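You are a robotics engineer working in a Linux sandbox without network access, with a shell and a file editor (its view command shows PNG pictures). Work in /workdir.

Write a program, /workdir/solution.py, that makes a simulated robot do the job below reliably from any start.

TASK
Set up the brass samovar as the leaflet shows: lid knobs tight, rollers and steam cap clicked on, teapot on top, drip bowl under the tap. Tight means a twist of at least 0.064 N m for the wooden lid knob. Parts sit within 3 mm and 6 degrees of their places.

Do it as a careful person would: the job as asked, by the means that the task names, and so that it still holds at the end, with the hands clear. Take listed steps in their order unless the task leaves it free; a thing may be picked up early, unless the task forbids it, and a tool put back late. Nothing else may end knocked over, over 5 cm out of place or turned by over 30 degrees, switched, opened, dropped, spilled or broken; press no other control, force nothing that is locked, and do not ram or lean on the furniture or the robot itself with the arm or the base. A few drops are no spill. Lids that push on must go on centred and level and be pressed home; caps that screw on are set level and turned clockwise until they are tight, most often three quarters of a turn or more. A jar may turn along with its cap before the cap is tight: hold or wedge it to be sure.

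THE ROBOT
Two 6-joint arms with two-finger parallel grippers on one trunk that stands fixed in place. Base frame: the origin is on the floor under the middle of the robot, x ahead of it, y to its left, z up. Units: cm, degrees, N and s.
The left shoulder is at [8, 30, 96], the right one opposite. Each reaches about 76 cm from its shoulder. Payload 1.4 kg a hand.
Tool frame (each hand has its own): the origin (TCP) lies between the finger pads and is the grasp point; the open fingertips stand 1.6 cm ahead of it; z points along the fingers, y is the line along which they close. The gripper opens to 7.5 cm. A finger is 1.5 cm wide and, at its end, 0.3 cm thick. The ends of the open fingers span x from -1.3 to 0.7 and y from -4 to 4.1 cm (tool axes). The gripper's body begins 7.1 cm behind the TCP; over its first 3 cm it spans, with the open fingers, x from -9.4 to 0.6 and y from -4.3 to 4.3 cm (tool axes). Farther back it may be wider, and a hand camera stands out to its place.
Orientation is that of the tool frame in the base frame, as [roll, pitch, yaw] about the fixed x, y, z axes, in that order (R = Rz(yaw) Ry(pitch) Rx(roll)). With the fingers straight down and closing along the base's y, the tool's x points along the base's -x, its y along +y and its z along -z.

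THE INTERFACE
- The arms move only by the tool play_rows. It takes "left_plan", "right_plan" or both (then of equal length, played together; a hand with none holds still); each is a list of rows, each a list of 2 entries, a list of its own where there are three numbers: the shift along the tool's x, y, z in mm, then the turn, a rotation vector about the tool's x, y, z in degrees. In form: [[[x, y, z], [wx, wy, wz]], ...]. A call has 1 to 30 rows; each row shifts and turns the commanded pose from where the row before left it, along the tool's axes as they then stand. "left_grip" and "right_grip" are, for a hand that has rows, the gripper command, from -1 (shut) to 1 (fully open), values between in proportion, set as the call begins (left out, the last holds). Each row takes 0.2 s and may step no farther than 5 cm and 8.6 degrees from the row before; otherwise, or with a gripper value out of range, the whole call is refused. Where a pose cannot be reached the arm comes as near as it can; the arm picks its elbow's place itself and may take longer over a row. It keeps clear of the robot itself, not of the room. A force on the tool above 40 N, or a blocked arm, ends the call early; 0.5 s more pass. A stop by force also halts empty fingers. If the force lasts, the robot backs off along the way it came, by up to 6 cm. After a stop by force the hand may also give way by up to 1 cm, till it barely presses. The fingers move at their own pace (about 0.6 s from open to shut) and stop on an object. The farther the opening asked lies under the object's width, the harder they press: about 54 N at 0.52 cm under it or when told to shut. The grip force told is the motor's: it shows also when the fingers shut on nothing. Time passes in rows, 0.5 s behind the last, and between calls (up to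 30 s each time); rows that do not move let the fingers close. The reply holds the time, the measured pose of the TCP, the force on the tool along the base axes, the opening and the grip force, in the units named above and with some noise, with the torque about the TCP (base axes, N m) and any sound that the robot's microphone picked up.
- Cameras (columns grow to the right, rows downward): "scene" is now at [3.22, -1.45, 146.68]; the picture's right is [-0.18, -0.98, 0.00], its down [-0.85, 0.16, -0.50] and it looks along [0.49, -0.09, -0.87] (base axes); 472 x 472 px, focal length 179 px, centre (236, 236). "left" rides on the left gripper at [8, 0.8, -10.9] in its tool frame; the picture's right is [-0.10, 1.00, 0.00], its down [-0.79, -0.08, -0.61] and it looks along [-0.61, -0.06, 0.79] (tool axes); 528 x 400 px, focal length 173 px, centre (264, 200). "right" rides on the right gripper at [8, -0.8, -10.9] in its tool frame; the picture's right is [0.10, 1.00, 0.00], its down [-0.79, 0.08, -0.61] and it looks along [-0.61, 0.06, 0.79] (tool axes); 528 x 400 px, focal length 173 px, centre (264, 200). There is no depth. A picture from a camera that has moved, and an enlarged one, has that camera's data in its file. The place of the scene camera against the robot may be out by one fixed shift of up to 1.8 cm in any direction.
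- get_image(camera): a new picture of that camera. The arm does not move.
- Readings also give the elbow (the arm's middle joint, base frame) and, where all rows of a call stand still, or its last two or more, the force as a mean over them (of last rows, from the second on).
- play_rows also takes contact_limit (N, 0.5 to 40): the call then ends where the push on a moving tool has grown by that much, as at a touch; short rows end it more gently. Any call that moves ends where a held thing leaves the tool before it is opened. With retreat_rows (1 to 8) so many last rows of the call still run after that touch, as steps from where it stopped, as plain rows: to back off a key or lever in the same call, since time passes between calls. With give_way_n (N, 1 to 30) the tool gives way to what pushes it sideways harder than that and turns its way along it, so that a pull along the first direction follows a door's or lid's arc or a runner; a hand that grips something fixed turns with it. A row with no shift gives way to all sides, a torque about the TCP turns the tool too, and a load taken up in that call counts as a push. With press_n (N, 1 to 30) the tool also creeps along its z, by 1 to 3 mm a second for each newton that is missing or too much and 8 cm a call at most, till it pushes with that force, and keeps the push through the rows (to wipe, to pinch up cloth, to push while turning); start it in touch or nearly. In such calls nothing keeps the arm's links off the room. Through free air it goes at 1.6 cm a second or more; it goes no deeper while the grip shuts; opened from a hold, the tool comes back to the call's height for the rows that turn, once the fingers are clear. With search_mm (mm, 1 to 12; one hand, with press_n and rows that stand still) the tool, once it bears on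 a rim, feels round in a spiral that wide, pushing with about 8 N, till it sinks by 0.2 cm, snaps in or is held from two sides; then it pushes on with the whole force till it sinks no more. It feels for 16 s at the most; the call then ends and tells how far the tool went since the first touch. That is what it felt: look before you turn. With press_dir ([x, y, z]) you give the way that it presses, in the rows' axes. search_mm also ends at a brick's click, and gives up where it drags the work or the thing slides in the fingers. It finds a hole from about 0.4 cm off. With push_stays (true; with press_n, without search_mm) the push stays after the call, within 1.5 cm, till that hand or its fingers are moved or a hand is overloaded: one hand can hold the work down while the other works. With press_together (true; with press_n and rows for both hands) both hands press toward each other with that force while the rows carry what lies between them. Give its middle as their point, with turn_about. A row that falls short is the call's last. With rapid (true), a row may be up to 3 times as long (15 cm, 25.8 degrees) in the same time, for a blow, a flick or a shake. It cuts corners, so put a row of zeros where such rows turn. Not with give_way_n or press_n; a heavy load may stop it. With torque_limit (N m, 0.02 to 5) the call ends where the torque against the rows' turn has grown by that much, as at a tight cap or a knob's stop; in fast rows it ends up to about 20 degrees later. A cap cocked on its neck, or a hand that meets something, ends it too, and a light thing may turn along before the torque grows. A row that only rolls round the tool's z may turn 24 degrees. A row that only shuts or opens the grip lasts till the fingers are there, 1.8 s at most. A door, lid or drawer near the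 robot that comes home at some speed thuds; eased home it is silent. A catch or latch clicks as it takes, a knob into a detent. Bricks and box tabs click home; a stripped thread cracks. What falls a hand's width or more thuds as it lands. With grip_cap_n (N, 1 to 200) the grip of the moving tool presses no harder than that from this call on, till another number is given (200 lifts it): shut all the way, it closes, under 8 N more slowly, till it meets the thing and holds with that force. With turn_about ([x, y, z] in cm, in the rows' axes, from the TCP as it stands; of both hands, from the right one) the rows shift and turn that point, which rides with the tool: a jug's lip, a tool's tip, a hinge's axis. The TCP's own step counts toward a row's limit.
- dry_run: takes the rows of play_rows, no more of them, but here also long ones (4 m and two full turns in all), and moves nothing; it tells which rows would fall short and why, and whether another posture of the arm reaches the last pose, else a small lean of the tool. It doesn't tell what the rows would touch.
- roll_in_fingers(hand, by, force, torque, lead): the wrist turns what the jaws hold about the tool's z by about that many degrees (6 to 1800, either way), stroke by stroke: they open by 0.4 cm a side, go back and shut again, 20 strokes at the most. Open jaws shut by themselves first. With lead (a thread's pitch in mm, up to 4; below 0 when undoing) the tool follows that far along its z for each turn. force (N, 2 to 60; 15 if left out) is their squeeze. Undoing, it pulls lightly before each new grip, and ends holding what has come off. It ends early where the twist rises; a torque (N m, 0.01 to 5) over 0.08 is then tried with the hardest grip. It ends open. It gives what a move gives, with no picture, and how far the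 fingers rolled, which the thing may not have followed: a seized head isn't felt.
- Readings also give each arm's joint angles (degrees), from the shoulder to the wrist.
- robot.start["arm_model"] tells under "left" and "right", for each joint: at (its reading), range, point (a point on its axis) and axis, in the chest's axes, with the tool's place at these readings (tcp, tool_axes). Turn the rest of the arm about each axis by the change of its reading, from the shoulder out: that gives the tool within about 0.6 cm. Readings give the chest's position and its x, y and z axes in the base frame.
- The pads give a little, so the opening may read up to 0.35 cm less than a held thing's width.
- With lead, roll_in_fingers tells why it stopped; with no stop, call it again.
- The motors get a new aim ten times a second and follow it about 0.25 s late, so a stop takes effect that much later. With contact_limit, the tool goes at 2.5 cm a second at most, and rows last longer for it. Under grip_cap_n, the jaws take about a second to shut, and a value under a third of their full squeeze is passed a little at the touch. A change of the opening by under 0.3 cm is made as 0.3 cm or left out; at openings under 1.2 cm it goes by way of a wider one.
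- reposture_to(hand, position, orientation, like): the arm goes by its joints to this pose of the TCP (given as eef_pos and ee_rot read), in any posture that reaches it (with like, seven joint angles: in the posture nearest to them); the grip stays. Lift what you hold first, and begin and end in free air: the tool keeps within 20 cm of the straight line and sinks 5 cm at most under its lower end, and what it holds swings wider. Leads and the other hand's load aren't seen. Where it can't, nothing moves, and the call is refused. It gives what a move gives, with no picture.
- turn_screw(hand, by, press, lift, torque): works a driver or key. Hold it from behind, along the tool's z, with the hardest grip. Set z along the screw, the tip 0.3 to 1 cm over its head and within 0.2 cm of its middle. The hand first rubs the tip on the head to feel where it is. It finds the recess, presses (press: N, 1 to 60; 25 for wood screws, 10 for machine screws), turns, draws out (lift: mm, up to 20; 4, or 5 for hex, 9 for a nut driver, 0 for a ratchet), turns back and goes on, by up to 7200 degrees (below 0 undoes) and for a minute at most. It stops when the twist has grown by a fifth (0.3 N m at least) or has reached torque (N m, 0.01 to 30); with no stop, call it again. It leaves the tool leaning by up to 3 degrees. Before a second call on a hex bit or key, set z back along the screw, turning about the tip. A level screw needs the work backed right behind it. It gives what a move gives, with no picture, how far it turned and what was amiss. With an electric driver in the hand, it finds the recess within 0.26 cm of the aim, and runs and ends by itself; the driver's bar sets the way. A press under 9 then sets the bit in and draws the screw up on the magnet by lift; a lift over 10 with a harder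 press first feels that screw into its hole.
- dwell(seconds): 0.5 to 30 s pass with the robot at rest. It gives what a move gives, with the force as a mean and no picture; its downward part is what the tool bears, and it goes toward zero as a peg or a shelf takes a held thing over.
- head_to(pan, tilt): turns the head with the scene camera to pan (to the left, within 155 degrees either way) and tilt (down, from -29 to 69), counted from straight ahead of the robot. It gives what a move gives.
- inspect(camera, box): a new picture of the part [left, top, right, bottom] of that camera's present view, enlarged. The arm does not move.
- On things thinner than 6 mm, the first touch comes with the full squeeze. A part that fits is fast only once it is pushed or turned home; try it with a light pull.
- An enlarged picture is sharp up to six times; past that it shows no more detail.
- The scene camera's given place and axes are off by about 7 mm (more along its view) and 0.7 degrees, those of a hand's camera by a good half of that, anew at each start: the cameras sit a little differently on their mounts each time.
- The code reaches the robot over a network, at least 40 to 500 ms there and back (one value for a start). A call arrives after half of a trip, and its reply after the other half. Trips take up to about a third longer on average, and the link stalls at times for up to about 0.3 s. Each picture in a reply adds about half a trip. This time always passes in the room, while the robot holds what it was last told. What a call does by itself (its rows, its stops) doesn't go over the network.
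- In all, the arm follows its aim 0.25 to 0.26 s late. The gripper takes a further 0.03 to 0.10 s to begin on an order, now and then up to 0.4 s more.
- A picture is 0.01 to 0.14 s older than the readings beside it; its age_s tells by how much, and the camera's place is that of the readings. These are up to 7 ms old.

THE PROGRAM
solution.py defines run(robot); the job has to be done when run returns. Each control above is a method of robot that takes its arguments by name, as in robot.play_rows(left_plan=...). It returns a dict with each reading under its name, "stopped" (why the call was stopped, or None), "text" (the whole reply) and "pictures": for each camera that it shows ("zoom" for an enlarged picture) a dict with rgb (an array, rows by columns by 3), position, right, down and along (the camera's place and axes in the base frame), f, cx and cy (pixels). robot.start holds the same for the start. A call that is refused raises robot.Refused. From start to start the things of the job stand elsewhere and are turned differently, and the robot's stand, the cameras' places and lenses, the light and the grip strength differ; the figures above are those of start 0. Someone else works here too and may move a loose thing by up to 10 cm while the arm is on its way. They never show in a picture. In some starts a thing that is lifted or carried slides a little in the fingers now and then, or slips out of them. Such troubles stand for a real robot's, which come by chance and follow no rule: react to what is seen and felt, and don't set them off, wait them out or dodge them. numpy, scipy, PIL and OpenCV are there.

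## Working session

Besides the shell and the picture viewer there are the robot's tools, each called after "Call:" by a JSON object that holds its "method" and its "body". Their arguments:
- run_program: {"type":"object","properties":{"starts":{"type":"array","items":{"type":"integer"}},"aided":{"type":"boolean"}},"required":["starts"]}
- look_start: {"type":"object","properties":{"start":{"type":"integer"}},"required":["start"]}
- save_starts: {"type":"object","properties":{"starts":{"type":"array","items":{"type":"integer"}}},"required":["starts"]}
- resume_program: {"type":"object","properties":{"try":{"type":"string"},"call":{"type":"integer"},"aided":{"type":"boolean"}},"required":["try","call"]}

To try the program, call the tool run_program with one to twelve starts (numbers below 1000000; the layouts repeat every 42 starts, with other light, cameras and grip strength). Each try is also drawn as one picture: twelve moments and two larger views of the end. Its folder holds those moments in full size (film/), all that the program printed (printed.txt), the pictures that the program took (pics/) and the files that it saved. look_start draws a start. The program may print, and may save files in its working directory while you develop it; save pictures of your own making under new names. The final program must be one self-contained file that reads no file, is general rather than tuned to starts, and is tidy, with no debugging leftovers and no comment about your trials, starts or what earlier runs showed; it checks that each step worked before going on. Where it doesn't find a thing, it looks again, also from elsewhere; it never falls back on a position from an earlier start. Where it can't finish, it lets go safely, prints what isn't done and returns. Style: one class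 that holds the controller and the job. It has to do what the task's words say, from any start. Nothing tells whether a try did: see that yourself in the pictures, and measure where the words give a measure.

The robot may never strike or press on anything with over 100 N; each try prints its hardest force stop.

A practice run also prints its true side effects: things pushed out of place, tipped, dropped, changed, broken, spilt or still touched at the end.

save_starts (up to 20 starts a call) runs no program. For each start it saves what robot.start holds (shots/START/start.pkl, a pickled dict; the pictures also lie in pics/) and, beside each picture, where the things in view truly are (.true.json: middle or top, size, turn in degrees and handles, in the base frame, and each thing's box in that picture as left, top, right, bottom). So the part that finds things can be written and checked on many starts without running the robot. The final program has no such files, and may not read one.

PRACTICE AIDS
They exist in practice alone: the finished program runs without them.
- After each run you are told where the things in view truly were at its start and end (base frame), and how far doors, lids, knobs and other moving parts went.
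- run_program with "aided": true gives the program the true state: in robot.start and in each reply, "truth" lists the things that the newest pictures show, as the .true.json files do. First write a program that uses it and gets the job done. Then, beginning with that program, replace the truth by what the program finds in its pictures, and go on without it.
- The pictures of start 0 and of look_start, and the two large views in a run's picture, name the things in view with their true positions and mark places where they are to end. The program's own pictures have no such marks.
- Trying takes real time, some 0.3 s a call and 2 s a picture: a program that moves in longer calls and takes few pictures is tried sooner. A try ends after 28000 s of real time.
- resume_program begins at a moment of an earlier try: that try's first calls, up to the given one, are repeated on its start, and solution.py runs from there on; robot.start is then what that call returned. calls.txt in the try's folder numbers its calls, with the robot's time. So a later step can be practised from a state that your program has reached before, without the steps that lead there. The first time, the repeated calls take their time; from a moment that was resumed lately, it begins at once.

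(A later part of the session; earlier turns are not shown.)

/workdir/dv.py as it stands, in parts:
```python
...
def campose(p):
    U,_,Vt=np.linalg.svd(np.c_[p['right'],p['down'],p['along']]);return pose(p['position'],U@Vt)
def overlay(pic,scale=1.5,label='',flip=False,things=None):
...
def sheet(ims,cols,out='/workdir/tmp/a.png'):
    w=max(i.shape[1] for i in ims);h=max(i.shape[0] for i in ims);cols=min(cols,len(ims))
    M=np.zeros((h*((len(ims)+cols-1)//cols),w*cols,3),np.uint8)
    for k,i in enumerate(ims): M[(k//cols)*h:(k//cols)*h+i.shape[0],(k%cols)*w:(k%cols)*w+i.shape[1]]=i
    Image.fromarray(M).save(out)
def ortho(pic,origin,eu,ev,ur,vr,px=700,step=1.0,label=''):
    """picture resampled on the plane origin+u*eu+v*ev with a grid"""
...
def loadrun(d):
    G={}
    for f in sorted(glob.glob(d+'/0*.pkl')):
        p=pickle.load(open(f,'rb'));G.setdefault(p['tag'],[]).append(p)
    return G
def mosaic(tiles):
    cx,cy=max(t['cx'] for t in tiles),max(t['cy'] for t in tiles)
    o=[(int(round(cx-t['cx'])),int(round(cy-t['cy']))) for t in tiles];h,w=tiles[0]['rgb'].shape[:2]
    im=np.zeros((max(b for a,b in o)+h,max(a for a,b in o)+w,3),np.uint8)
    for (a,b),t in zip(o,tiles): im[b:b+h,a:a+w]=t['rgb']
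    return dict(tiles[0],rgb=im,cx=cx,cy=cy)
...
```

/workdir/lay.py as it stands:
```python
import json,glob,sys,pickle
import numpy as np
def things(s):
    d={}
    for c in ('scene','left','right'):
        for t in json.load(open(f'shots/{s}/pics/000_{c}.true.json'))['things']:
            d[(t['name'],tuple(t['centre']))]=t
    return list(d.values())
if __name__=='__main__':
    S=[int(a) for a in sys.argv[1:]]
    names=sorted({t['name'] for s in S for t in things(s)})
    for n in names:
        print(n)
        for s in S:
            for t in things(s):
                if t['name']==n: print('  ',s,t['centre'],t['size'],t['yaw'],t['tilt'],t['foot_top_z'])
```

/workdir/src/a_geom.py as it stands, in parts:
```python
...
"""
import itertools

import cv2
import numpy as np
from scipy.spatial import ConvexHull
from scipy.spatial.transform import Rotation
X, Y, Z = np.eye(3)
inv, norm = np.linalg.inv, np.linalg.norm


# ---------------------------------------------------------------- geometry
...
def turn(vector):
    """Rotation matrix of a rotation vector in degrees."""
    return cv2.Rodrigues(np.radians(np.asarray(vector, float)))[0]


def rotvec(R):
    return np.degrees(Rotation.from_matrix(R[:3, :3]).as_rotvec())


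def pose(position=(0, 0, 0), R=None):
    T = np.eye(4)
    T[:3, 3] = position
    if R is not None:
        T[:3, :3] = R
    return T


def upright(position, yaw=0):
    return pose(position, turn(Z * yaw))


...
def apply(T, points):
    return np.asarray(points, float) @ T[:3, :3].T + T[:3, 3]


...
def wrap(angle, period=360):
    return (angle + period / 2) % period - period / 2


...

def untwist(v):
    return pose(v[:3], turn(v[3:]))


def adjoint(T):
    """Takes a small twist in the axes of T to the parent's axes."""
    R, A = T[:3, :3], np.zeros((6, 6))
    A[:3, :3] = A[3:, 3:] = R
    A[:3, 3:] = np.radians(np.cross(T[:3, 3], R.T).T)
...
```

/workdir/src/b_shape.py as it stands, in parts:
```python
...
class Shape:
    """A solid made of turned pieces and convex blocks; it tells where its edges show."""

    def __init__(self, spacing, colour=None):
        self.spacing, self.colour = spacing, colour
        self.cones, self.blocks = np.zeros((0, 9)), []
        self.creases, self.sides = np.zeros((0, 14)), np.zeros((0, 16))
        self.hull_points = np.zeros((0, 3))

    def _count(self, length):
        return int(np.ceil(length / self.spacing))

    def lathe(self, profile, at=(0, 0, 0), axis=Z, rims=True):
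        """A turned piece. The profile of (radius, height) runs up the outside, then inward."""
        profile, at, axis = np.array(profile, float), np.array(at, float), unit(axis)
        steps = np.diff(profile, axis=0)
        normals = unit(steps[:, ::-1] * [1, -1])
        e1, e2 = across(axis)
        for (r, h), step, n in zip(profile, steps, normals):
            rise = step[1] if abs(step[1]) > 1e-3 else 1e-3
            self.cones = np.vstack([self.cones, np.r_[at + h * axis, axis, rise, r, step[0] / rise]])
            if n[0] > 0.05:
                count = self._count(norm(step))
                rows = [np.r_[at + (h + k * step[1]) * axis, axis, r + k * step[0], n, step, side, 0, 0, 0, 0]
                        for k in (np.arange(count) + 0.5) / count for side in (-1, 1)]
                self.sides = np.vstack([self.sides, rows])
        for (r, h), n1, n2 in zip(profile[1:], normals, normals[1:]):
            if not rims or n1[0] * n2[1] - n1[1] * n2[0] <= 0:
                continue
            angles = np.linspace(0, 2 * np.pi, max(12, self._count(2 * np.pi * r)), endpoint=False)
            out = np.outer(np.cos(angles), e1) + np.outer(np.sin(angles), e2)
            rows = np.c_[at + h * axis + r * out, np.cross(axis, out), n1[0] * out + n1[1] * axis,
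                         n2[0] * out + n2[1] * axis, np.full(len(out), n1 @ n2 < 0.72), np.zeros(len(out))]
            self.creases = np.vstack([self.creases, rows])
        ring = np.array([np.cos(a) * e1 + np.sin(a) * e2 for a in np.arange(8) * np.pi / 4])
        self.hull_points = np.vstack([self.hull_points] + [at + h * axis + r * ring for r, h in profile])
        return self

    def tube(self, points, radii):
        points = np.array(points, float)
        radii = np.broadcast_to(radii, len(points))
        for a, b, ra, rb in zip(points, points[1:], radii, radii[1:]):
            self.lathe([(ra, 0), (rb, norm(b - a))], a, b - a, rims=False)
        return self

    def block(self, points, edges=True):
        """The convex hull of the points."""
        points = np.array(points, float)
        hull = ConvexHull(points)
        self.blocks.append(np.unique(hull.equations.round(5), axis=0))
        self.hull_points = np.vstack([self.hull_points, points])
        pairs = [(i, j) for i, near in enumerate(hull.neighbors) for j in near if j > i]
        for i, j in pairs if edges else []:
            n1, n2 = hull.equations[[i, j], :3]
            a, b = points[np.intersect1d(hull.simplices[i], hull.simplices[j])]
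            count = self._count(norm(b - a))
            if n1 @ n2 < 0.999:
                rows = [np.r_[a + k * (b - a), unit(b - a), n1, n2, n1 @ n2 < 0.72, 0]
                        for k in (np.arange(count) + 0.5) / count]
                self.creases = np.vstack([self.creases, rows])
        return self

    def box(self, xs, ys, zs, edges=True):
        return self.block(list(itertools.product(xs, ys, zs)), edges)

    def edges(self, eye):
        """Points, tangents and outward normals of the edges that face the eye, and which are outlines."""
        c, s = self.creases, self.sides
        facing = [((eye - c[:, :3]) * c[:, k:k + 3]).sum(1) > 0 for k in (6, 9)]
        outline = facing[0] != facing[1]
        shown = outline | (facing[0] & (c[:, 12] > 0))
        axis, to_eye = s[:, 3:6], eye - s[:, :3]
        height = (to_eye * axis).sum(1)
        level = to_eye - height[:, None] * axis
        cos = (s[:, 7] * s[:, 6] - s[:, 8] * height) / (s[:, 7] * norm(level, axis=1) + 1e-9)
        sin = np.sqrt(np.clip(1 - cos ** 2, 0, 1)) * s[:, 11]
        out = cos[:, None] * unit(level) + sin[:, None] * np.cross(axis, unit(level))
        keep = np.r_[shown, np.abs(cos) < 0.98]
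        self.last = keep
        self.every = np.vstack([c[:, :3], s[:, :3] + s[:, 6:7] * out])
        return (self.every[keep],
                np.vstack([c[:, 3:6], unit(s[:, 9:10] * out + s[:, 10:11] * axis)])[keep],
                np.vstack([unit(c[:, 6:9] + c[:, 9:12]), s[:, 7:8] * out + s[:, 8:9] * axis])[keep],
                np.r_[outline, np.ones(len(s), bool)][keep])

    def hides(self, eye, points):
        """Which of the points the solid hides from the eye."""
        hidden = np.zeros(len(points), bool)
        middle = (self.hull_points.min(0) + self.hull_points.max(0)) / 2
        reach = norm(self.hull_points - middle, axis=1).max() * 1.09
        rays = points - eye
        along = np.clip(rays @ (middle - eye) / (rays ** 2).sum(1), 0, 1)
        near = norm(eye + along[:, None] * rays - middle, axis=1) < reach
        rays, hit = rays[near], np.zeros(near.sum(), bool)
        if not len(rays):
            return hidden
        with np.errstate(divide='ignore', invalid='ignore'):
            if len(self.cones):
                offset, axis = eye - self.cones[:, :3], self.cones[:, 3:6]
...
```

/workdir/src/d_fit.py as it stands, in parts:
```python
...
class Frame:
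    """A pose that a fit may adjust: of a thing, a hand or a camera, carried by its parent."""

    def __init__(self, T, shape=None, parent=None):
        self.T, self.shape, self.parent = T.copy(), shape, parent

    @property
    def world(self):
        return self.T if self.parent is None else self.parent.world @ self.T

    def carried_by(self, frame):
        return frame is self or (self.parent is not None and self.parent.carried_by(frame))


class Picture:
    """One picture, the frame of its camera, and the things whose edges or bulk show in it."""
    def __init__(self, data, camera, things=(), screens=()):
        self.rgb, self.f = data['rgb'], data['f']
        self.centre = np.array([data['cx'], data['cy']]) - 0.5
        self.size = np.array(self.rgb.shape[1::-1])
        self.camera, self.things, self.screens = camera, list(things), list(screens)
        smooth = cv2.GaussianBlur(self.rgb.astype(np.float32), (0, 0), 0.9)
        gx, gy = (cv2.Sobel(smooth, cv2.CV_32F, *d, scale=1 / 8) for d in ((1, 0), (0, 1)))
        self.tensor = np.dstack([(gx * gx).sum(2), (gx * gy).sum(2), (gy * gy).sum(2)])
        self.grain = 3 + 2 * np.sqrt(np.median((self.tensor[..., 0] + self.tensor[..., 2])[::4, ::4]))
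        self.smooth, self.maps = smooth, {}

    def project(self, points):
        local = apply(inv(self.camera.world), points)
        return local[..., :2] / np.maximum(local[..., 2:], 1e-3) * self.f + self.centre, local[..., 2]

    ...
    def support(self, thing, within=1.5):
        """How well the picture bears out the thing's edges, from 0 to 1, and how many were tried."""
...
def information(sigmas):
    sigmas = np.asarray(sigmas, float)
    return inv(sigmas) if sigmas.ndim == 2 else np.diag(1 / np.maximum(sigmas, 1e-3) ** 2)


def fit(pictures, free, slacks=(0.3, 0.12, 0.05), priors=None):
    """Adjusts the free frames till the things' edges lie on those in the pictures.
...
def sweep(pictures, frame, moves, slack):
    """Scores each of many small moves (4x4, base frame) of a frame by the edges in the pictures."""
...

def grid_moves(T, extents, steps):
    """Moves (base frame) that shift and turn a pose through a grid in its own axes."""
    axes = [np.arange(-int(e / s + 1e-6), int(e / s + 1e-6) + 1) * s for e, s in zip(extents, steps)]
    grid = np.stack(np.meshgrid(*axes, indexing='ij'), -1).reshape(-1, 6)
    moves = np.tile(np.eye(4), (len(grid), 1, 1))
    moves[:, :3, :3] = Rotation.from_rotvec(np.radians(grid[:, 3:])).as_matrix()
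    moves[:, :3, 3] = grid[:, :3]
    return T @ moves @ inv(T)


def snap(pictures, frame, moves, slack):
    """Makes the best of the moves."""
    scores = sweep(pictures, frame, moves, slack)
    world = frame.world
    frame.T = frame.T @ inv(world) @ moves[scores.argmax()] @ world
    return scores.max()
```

View /workdir/tmp/a.png

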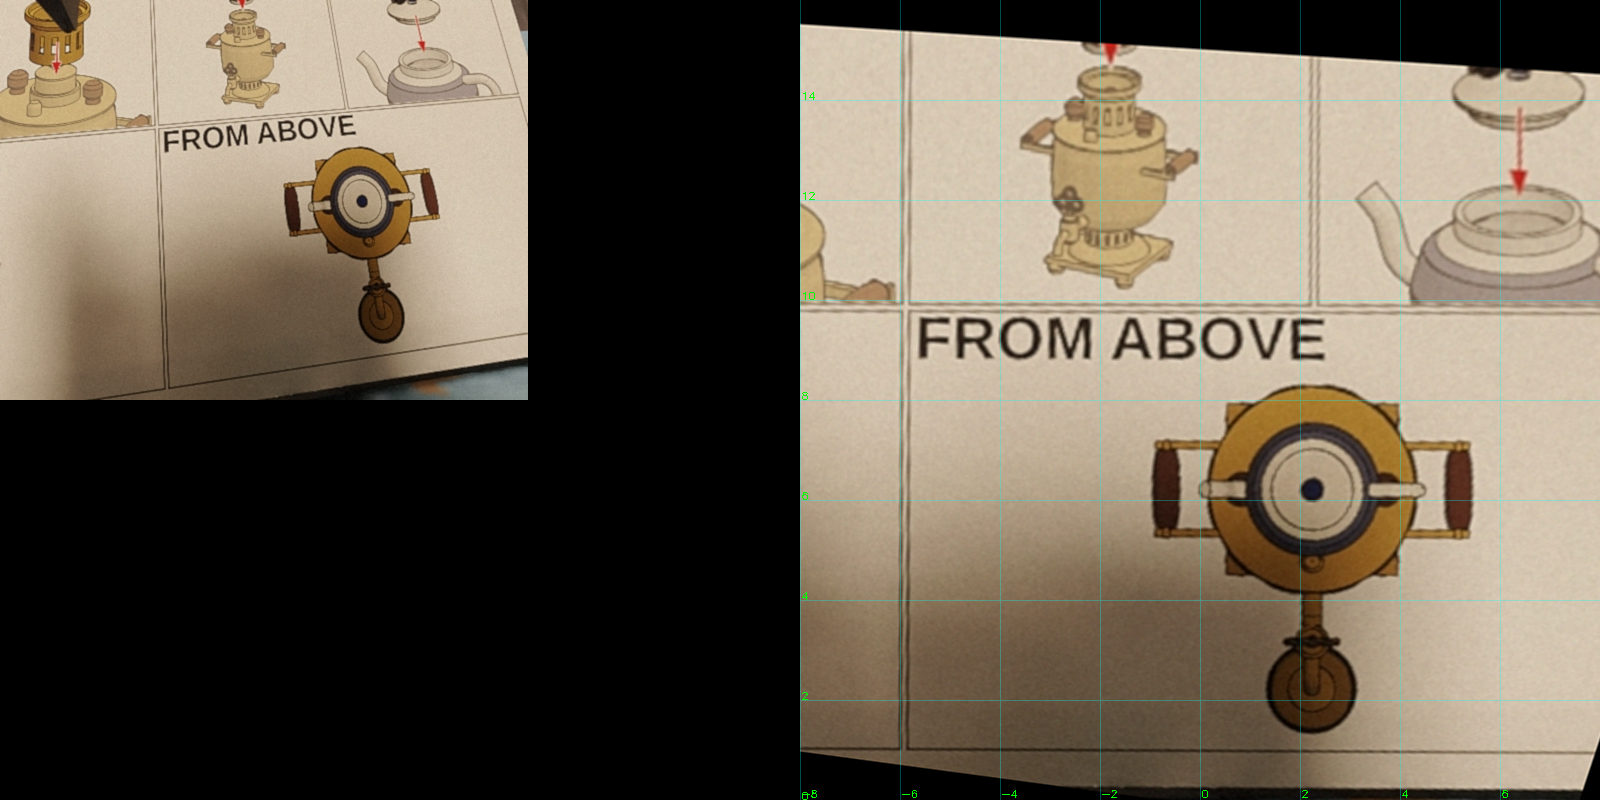

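```bash
cd /workdir; rm -f tmp/a.png; python3 - <<'EOF'
from dv import *
G=loadrun('runs/008_start0');p=G['full'][0];pic=Picture(p,Frame(campose(p)))
ims=[ortho(pic,(0,0,89),-Y,X,(-50,50),(-40,60),700,10,'z89')]
for s,k in ((7,'sleft'),(3,'right0')):
    G=loadrun(f'runs/008_start{s}');ims.append(G[k][0]['rgb'][::-1,::-1])
G=loadrun('runs/008_start7');p=G['full'][0];ims.append(cv2.resize(p['rgb'],(700,700)))
sheet([ims[0],np.vstack([ims[1][:350],ims[2][50:]]),ims[3]],3)
EOF
```

```text
(no output)
```

View /workdir/tmp/a.png

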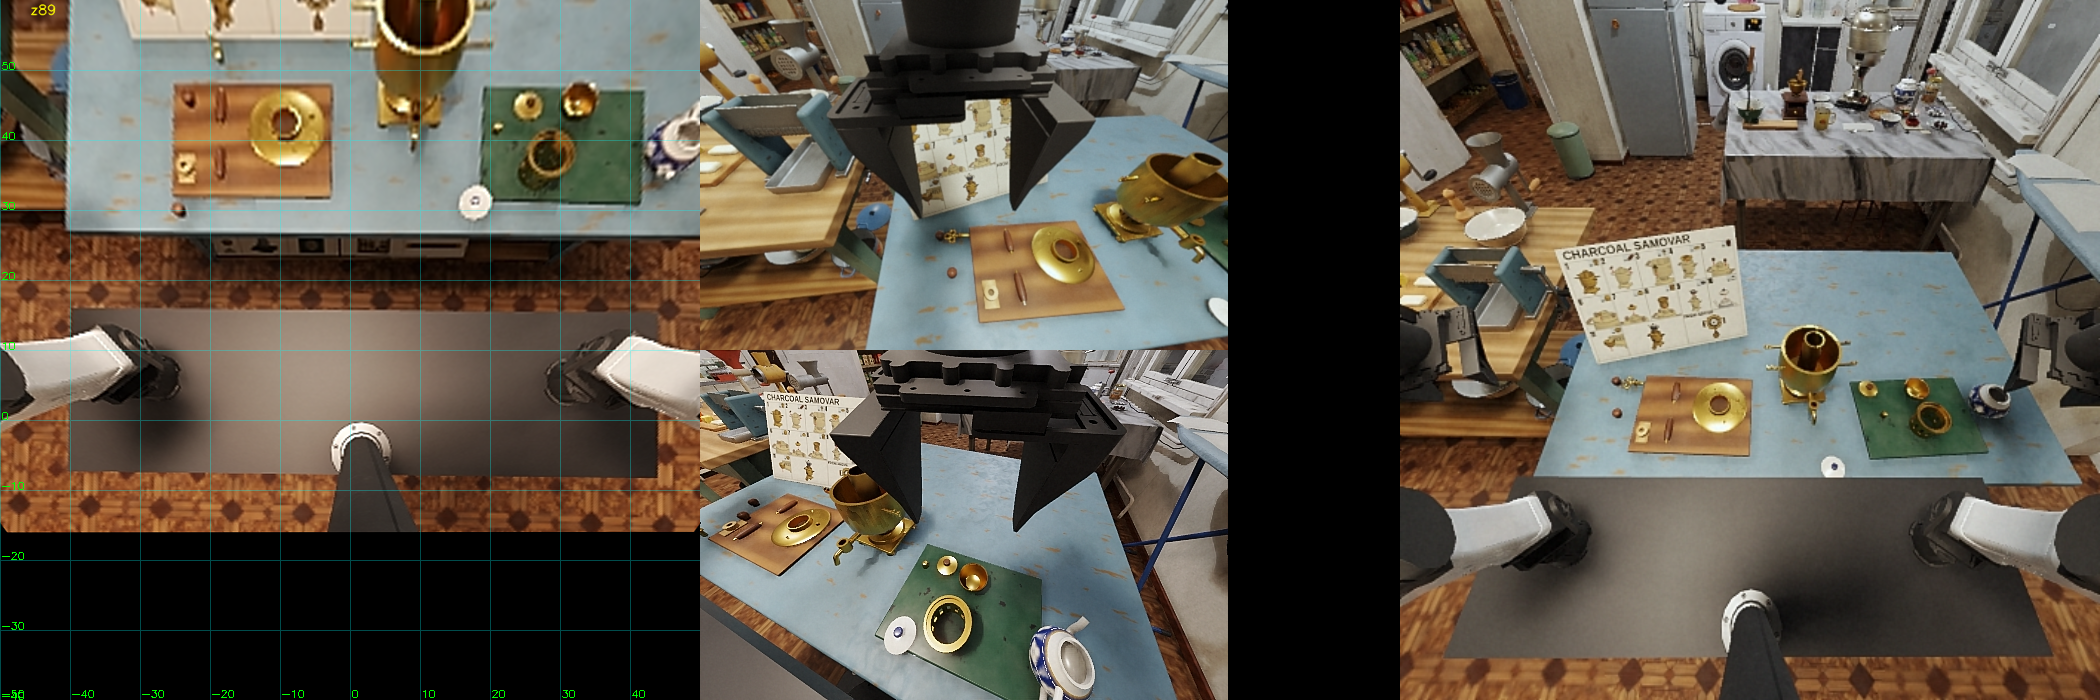

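```bash
cd /workdir; rm -f tmp/a.png
python3 - <<'EOF'
from dv import *
G=loadrun('runs/008_start7');p=G['full'][0];pic=Picture(p,Frame(campose(p)))
ims=[ortho(pic,(0,0,74),-Y,X,(-60,90),(0,130),800,10,'s7')]
G=loadrun('runs/008_start11');p=mosaic(G['tile']);pic=Picture(p,Frame(campose(p)))
ims.append(ortho(pic,(0,0,74),-Y,X,(-65,85),(20,100),1000,5,'s11'))
p=pickle.load(open('runs/006_start0/031_v4_stand.pkl','rb'));par,C,T=pickle.load(open('tmp/fit1.pk','rb'))
b=[]
for f,c in (('031_v4_stand','v4'),('016_v0_stand','v0')):
    p=pickle.load(open(f'runs/006_start0/{f}.pkl','rb'));pic=Picture(p,Frame(C[c]));b.append(ortho(pic,(48.5,19.5,75.4),-Y,X,(-14,-7),(-9,-2),260,1));b.append(ortho(pic,(48.5,19.5,76.6),-Y,X,(-14,-7),(-9,-2),260,1))
ims[1]=np.vstack([ims[1],np.hstack(b)[:,:1000]])
sheet(ims,2)
EOF
```

```text
(no output)
```

View /workdir/tmp/a.png

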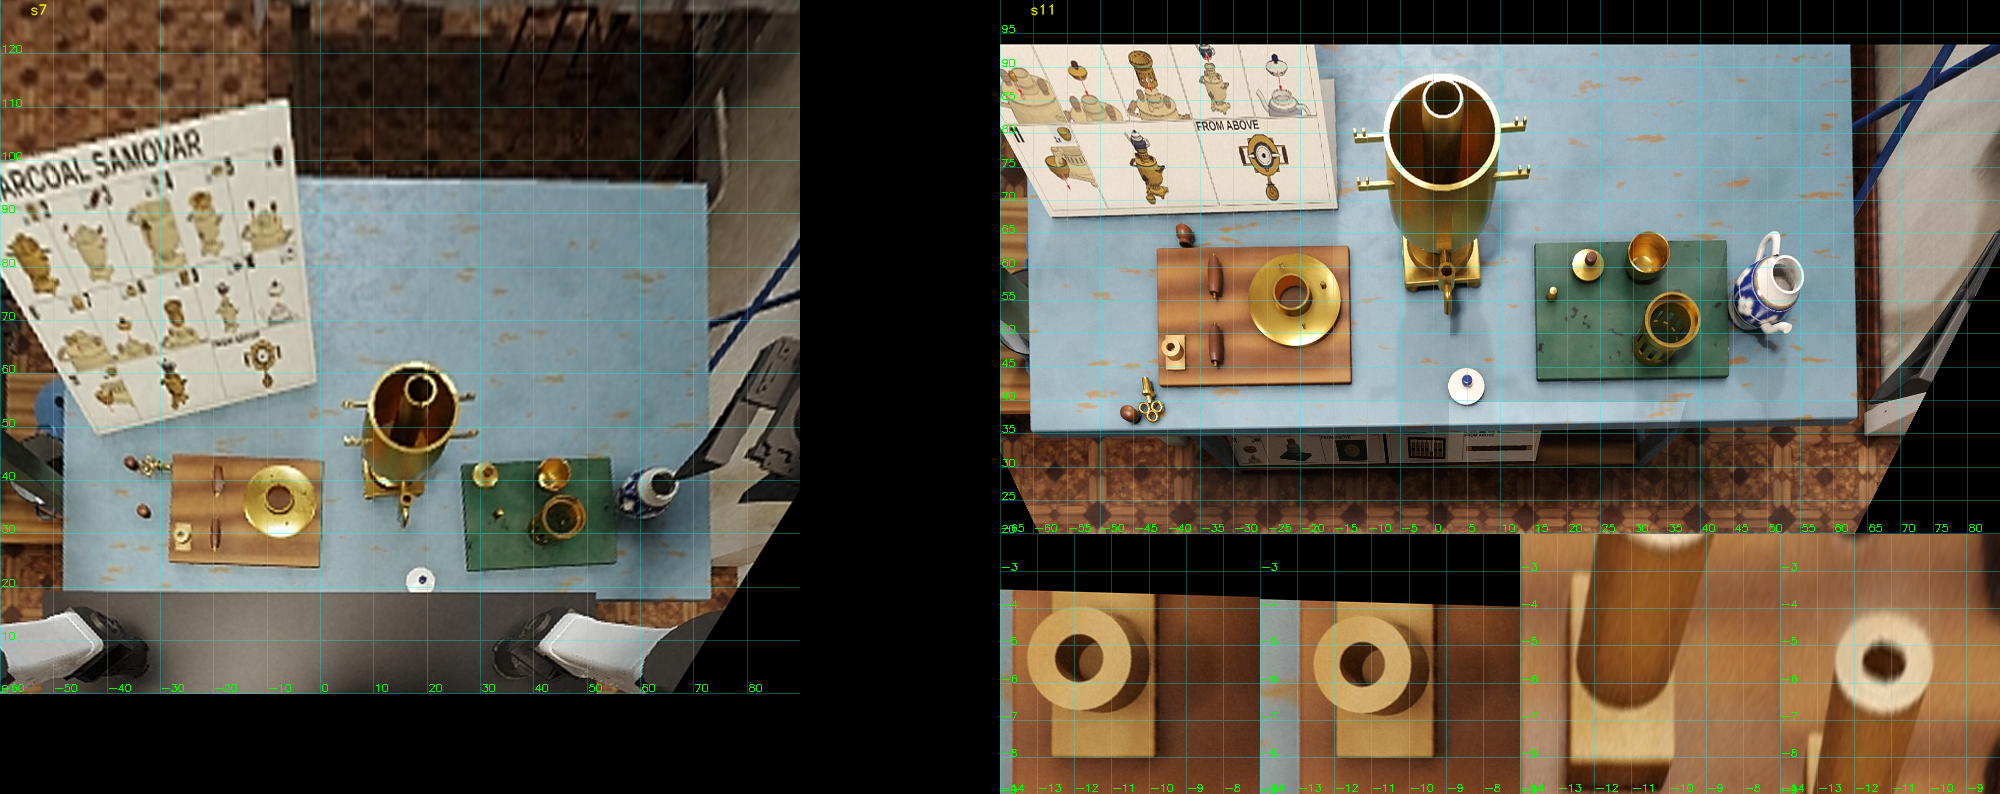

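```bash
cd /workdir; python3 lay.py 4 7 3 | grep -A4 leaflet; python3 - <<'EOF'
import re
s=open('src/b_shape.py').read()
s=s.replace('''    def __init__(self, spacing, colour=None):
        self.spacing, self.colour = spacing, colour
''','''    def __init__(self, spacing):
        self.spacing = spacing
''')
s=s.replace("        self.hull_points = np.zeros((0, 3))\n","        self.cloud = np.zeros((0, 3))\n")
s=s.replace('''        ring = np.array([np.cos(a) * e1 + np.sin(a) * e2 for a in np.arange(8) * np.pi / 4])
        self.hull_points = np.vstack([self.hull_points] + [at + h * axis + r * ring for r, h in profile])
        return self
''','''        for a, b in zip(profile, profile[1:]):
            for r, h in np.linspace(a, b, self._count(norm(b - a)) + 1):
                angles = np.linspace(0, 2 * np.pi, 1 + self._count(2 * np.pi * r), endpoint=False)[:, None]
                self.cloud = np.vstack([self.cloud, at + h * axis + r * (np.cos(angles) * e1 + np.sin(angles) * e2)])
        return self
''')
s=s.replace('''        self.hull_points = np.vstack([self.hull_points, points])
''','''        for a, b, c in points[hull.simplices]:
            n = self._count(min(max(norm(b - a), norm(c - a)), 40 * self.spacing))
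            u, v = np.triu_indices(n + 1)
            self.cloud = np.vstack([self.cloud, a + np.outer(u, b - a) / n + np.outer(n - v, c - a) / n])
''')
s=s.replace('''        middle = (self.hull_points.min(0) + self.hull_points.max(0)) / 2
        reach = norm(self.hull_points - middle, axis=1).max() * 1.09
''','''        middle, reach = self.middle, self.reach
''')
s=s.replace('''    def edges(self, eye):''','''    @cached_property
    def middle(self):
        return (self.cloud.min(0) + self.cloud.max(0)) / 2

    @cached_property
    def reach(self):
        return norm(self.cloud - self.middle, axis=1).max() + 0.05

    @cached_property
    def surface(self):
        """Points spread evenly over the solid."""
        return self.cloud[np.unique(np.floor(self.cloud / (0.7 * self.spacing)), axis=0, return_index=True)[1]]

    def edges(self, eye):''')
open('src/b_shape.py','w').write(s)
s=open('src/a_geom.py').read()
s=s.replace("import itertools\n","import itertools\nfrom functools import cached_property\n").replace("import ConvexHull","import ConvexHull, cKDTree")
s=s.replace('''def untwist(v):
    return pose(v[:3], turn(v[3:]))
''','''def untwist(v):
    """The pose, or poses, of a shift and a rotation vector."""
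    v = np.asarray(v, float)
    T = np.tile(np.eye(4), v.shape[:-1] + (1, 1))
    T[..., :3, 3] = v[..., :3]
    T[..., :3, :3] = Rotation.from_rotvec(np.radians(v[..., 3:])).as_matrix()
    return T
''')
open('src/a_geom.py','w').write(s)
EOF
cat > src/c_parts.py <<'EOF'


# ---------------------------------------------------------------- the things of the job
# A part's origin is the middle of its foot. The samovar's tap and the lid's vent point along -x.

def samovar_shape():
    shape = Shape(0.3).box((-5.42, 5.42), (-5.42, 5.42), (1.3, 1.9))
    shape.lathe([(4.4, 1.9), (4.4, 2.58), (2.78, 3.24), (2.78, 5.28), (2.95, 5.84), (5.22, 6.66), (6.55, 8.49),
                 (6.76, 12.04), (6.58, 15.35), (6.12, 16.86), (6.53, 17.13), (6.53, 17.23), (5.92, 17.23), (5.92, 9),
                 (2.18, 9), (2.18, 20.5), (1.88, 20.64), (1.81, 20.64), (1.81, 9)])
    for sx, sy in itertools.product((-1, 1), repeat=2):
        xs = (2.61 * sx, 3.05 * sx)
        shape.box(xs, (5.6 * sy, 10.08 * sy), (14.11, 14.67))
        shape.box(xs, (9.73 * sy, 10.08 * sy), (14.67, 15.37)).box(xs, (8.73 * sy, 9.08 * sy), (14.67, 15.37))
    shape.lathe([(0, 6.86), (0.72, 6.86), (1.08, 7.3), (1.08, 9.64), (0.65, 9.64), (0.65, 7.4)], (-9.82, 0, 0))
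    shape.tube([(-6, 0, 8.22), (-9.2, 0, 8.22)], 0.62)
    return shape.tube([(-10.8, 0, 8.22), (-12.02, 0, 8.22), (-12.4, 0, 7.57), (-12.87, 0, 6.06)], 0.47)


def lid_shape():
    shape = Shape(0.25).lathe([(5.4, 0), (5.64, 0), (5.64, 0.5), (6.6, 0.5), (6.6, 0.8), (4.5, 1.1), (2.7, 1.3),
                               (2.7, 2.21), (2.59, 2.44), (2.27, 2.44), (2.27, 0.6), (5.4, 0.6)])
    shape.spacing = 0.13
    for y in (-4.61, 4.61):
        shape.lathe([(0.23, 1.1), (0.23, 1.96), (0.16, 2.06), (0, 2.06)], (0, y, 0))
    return shape.lathe([(0.4, 1.1), (0.4, 1.75), (0.32, 1.87), (0, 1.87)], (-4.63, 0, 0))


def key_shape():
    shape = Shape(0.15).lathe([(0, 0), (0.34, 0), (0.47, 0.27), (0.47, 2.1), (0.84, 2.1), (0.84, 2.29), (0.36, 2.53),
                               (0.25, 3.4), (0, 3.4)])
    a = np.arange(13) * np.pi / 6
    for y, z in ((-0.92, 4.07), (0.92, 4.07), (0, 5.2)):
        shape.tube(np.c_[0 * a, y + 0.7 * np.cos(a), z + 0.7 * np.sin(a)], 0.21)
    return shape


def teapot_shape():
    shape = Shape(0.25).lathe([(0, 0), (2.65, 0), (2.65, 0.62), (3.9, 1.8), (4.33, 2.98), (3.7, 5.07), (2.3, 5.98),
                               (2.52, 6.58), (2.56, 6.8), (2.2, 6.8), (2.1, 6.1), (3.8, 3), (0, 0.5)])
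    handle = (3.25, 5.09), (5.3, 5.61), (6.32, 5.48), (7.08, 4.02), (6.26, 3.13), (4.22, 2.16)
    shape.tube([(0, -y, z) for y, z in handle], 0.4)
    return shape.tube([(0, 3.86, 2.41), (0, 5.43, 3.5), (0, 6.07, 5.32), (0, 7.32, 6.66)], 0.56)


def cutting_board_shape():
    shape = Shape(0.5).box((-9.95, 9.95), (-13.95, 13.95), (0.05, 0.92)).box((-8, -3), (9.85, 12.65), (1, 1.4))
    shape.spacing = 0.25
    return shape.lathe([(1.3, 1.4), (1.3, 2.6), (0.6, 2.6), (0.6, 1.4)], (-5.5, 11.25, 0))


def finger_shape(side):
    sections = [(1.6, -0.5, 0.47, 0, 0.26), (1.15, -1.02, 0.55, 0, 0.28), (-1.3, -2.91, 0.54, 0, 0.75),
                (-3.2, -4.84, 0.56, 0.21, 1.54), (-5, -7.78, 0.58, 0.29, 2.28)]
    shape = Shape(0.2)
    for pair in zip(sections, sections[1:]):
        shape.block([(x, side * y, s[0]) for s in pair for x in s[1:3] for y in s[3:]])
    c = shape.creases
    shape.creases = c[((abs(c[:, 5]) > 0.1) | (c[:, 2] > 1.59)) & (c[:, 12] > 0)]
    return shape


SAMOVAR, CUTTING_BOARD = samovar_shape(), cutting_board_shape()
GREEN_BOARD = Shape(0.5).box((-9.92, 9.92), (-13.92, 13.92), (0.05, 0.92))
TABLE_SIZE, TABLE_HEIGHT = np.array([78.0, 122.0]), 74.0
TABLE = Shape(1.5).box((0, TABLE_SIZE[0]), (-TABLE_SIZE[1] / 2, TABLE_SIZE[1] / 2), (-0.2, -0.05))
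LEAFLET = Shape(1).block([(x, y, z) for x, z in ((0, 0), (15.3, 26.5), (19, 0)) for y in (-21, 21)])
FINGERS = finger_shape(-1), finger_shape(1)
PALM = Shape(3).box((-10, 1), (-6.2, 6.2), (-9.3, -5), False).box((-7.4, -1.4), (-3, 3), (-21, -9), False)


class Kind:
    """A kind of part.

    rests are the tilts at which it can lie. grips are (middle, closing direction, width) of the places
    where the fingers may take it. period is the turn about its axis that leaves it the same (0: any).
    """

    def __init__(self, name, colour, shape, grips, rests=(0,), period=0):
        self.name, self.colour, self.shape, self.grips = name, colour, shape, grips
        self.rests, self.period = rests, period

    def resting(self, tilt, yaw):
        """Its pose at rest, with its middle over the origin."""
        R = turn(Z * yaw) @ turn(Y * tilt)
        return pose((R @ -self.shape.middle) * [1, 1, 0] - Z * (self.shape.cloud @ R[2]).min(), R)


def lathe(spacing, *profile):
    return Shape(spacing).lathe(profile)


ROLLER = Kind('handle roller', 'wood', lathe(
    0.15, (0, 0), (0.22, 0), (0.22, 0.6), (0.68, 0.6), (0.85, 1.7), (0.85, 4.6), (0.68, 5.7), (0.22, 5.7),
    (0.22, 6.3), (0, 6.3)), [((0, 0, 3.15), Y, 1.7)], rests=(90,))
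KEY = Kind('tap key', 'brass', key_shape(), [], rests=(0, 99), period=180)
LID = Kind('ring lid', 'brass', lid_shape(), [], period=360)
KNOB = Kind('lid knob', 'wood', lathe(
    0.1, (0.25, 0), (0.77, 0), (0.77, 0.29), (0.56, 0.5), (0.98, 0.85), (1.1, 1.83), (0.85, 2.27), (0, 2.42)),
    [((0, 0, 1.5), Y, 2.15)], rests=(0, 87, 180))
STEAM_CAP = Kind('steam cap', 'brass', lathe(0.1, (0.4, 0), (0.75, 0), (0.75, 1), (0.52, 1.39), (0, 1.5)),
                 [((0, 0, 0.7), Y, 1.5)], rests=(0, 90))
FLUE_CAP = Kind('flue cap', 'brass', lathe(
    0.13, (0, 0), (1.65, 0), (1.65, 0.6), (2.26, 0.6), (2.26, 0.85), (1.25, 1.15), (0.4, 1.4), (0.4, 1.62), (0.77, 1.65),
    (0.77, 2.22), (0.55, 2.44), (0, 2.5)), [((0, 0, 1.95), Y, 1.55)])
CROWN = Kind('crown', 'brass', lathe(
    0.25, (2.75, 0), (2.96, 0), (2.96, 4.46), (3.68, 5.21), (3.68, 6), (3.33, 6), (3.33, 5.34), (2.75, 5.34), (2.75, 0)),
    [((3.5, 0, 5.65), X, 0.37)])
TEAPOT = Kind('teapot', 'china', teapot_shape(), [], period=360)
TEAPOT_LID = Kind('teapot lid', 'china', lathe(
    0.13, (0, 0), (2, 0), (2, 0.6), (2.62, 0.6), (2.62, 0.78), (1.31, 1.32), (0.41, 1.46), (0.41, 1.85), (0.71, 1.9),
    (0.71, 2.53), (0.5, 2.72), (0, 2.8)), [((0, 0, 2.2), Y, 1.42)])
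BOWL = Kind('drip bowl', 'brass', lathe(
    0.2, (0, 0), (1.7, 0), (1.7, 0.25), (2.67, 1.45), (2.9, 3), (2.71, 3), (2.47, 1.5), (1.5, 0.35), (0, 0.35)),
    [((0, 0, 2.8), Y, 5.8)])
EOF
python3 - <<'EOF'
s=open('/workdir/src/d_fit.py').read()
s=s[:s.index('def grid_moves')]+'''def grid_moves(T, extents, steps):
    """Moves (base frame) that shift and turn a pose through a grid in its own axes."""
    axes = [np.arange(-int(e / s + 1e-6), int(e / s + 1e-6) + 1) * s for e, s in zip(extents, steps)]
    return T @ untwist(np.stack(np.meshgrid(*axes, indexing='ij'), -1).reshape(-1, 6)) @ inv(T)


def snap(pictures, frame, moves, slack):
    """Makes the best of the moves."""
    scores = sweep(pictures, frame, moves, slack)
    frame.move(moves[scores.argmax()])
    return scores.max()


def search(pictures, frame, doubt, slacks, count=3000):
    """Finds where a frame's edges fit best within its doubt, by ever finer random tries."""
    root, start = np.linalg.cholesky(inv(information(doubt))), frame.world
    best = np.zeros((1, 6))
    for k, slack in enumerate(slacks):
        tries = best[RANDOM.integers(len(best), size=count)] + RANDOM.normal(size=(count, 6)) * 1.2 * 0.4 ** k
        tries[:len(best)] = best
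        scores = sweep(pictures, frame, start @ untwist(tries @ root.T) @ inv(frame.world), slack)
        best = tries[np.argsort(0.002 * (tries ** 2).sum(1) - scores)[:count // 100]]
        frame.move(start @ untwist(root @ best[0]) @ inv(frame.world))
'''
s=s.replace('''    def carried_by(self, frame):''','''    @property
    def middle(self):
        return apply(self.world, self.shape.middle)

    def move(self, M):
        """Makes a move that is given in the base frame."""
        self.T = self.T @ inv(self.world) @ M @ self.world

    def carried_by(self, frame):''')
s=s.replace('''    def project(self, points):''','''    def cut(self, middle, radius, things, scale=1):
        """The part of the picture about a place, with other things in it."""
        pixel, depth = self.project(middle)
        low, high = (np.clip(pixel + k * radius * self.f / depth, [0, 0] + 8 * (k > 0) * np.ones(2), self.size - 8 * (k < 0))
                     .astype(int) for k in (-1, 1))
        high -= (high - low) % scale
        rgb = cv2.resize(self.rgb[low[1]:high[1], low[0]:high[0]], tuple((high - low) // scale), interpolation=cv2.INTER_AREA)
        cx, cy = (self.centre + 0.5 - low) / scale
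        return Picture(dict(rgb=rgb, f=self.f / scale, cx=cx, cy=cy), self.camera, things, self.things + self.screens)

    def project(self, points):''')
s=s.replace('''        smooth = cv2.GaussianBlur(self.rgb.astype(np.float32), (0, 0), 0.9)
        gx, gy = (cv2.Sobel(smooth, cv2.CV_32F, *d, scale=1 / 8) for d in ((1, 0), (0, 1)))
        self.tensor = np.dstack([(gx * gx).sum(2), (gx * gy).sum(2), (gy * gy).sum(2)])
        self.grain = 3 + 2 * np.sqrt(np.median((self.tensor[..., 0] + self.tensor[..., 2])[::4, ::4]))
        self.smooth, self.maps = smooth, {}
''','''        self.smooth, self.maps = cv2.GaussianBlur(self.rgb.astype(np.float32), (0, 0), 0.9), {}
        gx, gy = (cv2.Sobel(self.smooth, cv2.CV_32F, *d, scale=1 / 8) for d in ((1, 0), (0, 1)))
        self.tensor = np.dstack([(gx * gx).sum(2), (gx * gy).sum(2), (gy * gy).sum(2)])
        self.grain = 3 + 2 * np.sqrt(np.median((self.tensor[..., 0] + self.tensor[..., 2])[::4, ::4]))
''')
open('/workdir/src/d_fit.py','w').write(s)
s=open('/workdir/src/a_geom.py').read()
s=s.replace("inv, norm = np.linalg.inv, np.linalg.norm\n","inv, norm = np.linalg.inv, np.linalg.norm\nRANDOM = np.random.default_rng(1)\n")
open('/workdir/src/a_geom.py','w').write(s)
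EOF
cat >> dv.py <<'EOF'
import json
NAMES={'brass ring lid':LID,'brass tap key':KEY,'flue cap':FLUE_CAP,'brass crown':CROWN,'little blue teapot':TEAPOT,'little teapot lid':TEAPOT_LID,'brass drip bowl':BOWL,'wooden lid knob':KNOB,'wooden handle roller':ROLLER,'small steam cap':STEAM_CAP}
def truth(s):
    d={}
    for c in ('scene','left','right'):
        for t in json.load(open(f'/workdir/shots/{s}/pics/000_{c}.true.json'))['things']: d[(t['name'],tuple(t['centre']))]=t
    return list(d.values())
EOF
cat > t1.py <<'EOF'
from dv import *
ims=[]
for s in (0,1,4,7,11,18,19,3):
    G=loadrun(f'runs/008_start{s}');m=mosaic(G['tile']);cam=Frame(campose(m));C0=cam.T.copy();tr={t['name']:t for t in truth(s)}
    def fr(n,sh,dy=0): t=tr[n];return Frame(upright((*t['centre'][:2],74),wrap(t['yaw']+dy,180)),sh)
    w,g,sm=fr('striped cutting board',CUTTING_BOARD),fr('dark green enamel board',GREEN_BOARD),fr('brass charcoal samovar',SAMOVAR,90);sm.T=sm.T@pose((3.4,0,0))
    big=Picture(m,cam,[w,g,sm]);half=big.cut(sm.middle,200,big.things,2)
    t0=time.time();search([half],cam,[1.2,1.2,1.5,.7,.7,.7],(1.2,.6,.3,.15));t1=time.time()
    fit([big],{cam:[2,2,2,1,1,1],w:[.04,.04,0,0,0,.4],g:[.04,.04,0,0,0,.4],sm:[.1,.05,0,0,0,.4]},(.3,.15,.1,.06))
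    print(s,cam.T[:3,3]-C0[:3,3],rotvec(cam.T@inv(C0)),[round(big.support(t)[0],2) for t in big.things],round(t1-t0,1),round(time.time()-t1,1))
    x0=round(w.T[0,3]/5-.7)*5+3.5-15.5;y0=round((w.T[1,3]-19.5)/5)*5
    ims+=[ortho(big,(x0,y0,74),-Y,X,(-60,-50),(-4,6),200,1,str(s)),ortho(big,(x0,y0,74),-Y,X,(62,72),(-4,26),200*3,1)[-200:,:200] if s in(1,7,11,18,19,3) else ims[-1] if ims else np.zeros((9,9,3),np.uint8)]
    if s==7: 
        full=Picture(G['full'][0],cam);L=ortho(full,(x0,y0,74),-Y,X,(-60,70),(0,130),600,5);lf=tr['samovar leaflet'];LF=Frame(upright((*lf['centre'][:2],74),lf['yaw']+90)@pose((-9.5,0,0)),LEAFLET);O=overlay(full,1.27,'',False,[LF])
sheet(ims,8);a=np.array(Image.open('tmp/a.png'));sheet([a,np.hstack([L[:599],O[:599]])],1)
EOF
rm -f tmp/a.png; python3 t1.py
```

```text
samovar leaflet
   4 [69.2, 21.1, 87.3] [42.0, 19.3, 26.5] -97.0 0 [74.0, 100.5]
   7 [62.1, 23.4, 87.3] [42.0, 19.3, 26.5] -76.0 0 [74.0, 100.5]
small steam cap
   4 [40.3, -28.7, 75.7] [1.5, 1.5, 1.5] 180.0 0 [75.0, 76.5]
0 [-0.71  1.26 -1.56] [ 0.45 -0.81  0.55] [0.9, 0.81, 0.79] 0.5 0.1
1 [ 1.13 -0.73 -1.12] [ 0.09 -0.26 -0.38] [0.87, 0.76, 0.77] 0.6 0.1
4 [-2.89  0.45  0.8 ] [ 0.2  -0.33 -0.24] [0.89, 0.73, 0.8] 0.9 0.1
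7 [-0.98  0.96 -0.48] [-0.71 -0.64 -0.05] [0.88, 0.78, 0.8] 0.7 0.1
11 [ 1.37 -0.7  -1.68] [-0.11 -0.37 -0.97] [0.88, 0.81, 0.75] 0.4 0.1
18 [-0.28 -0.68 -0.64] [-0.04  0.04  0.2 ] [0.9, 0.87, 0.82] 0.8 0.1
19 [ 2.06  0.98 -0.81] [ 0.1  -0.59  0.39] [0.83, 0.68, 0.77] 0.9 0.1
3 [ 1.24 -0.18  0.22] [ 0.    0.08 -0.2 ] [0.86, 0.76, 0.79] 0.7 0.1
```

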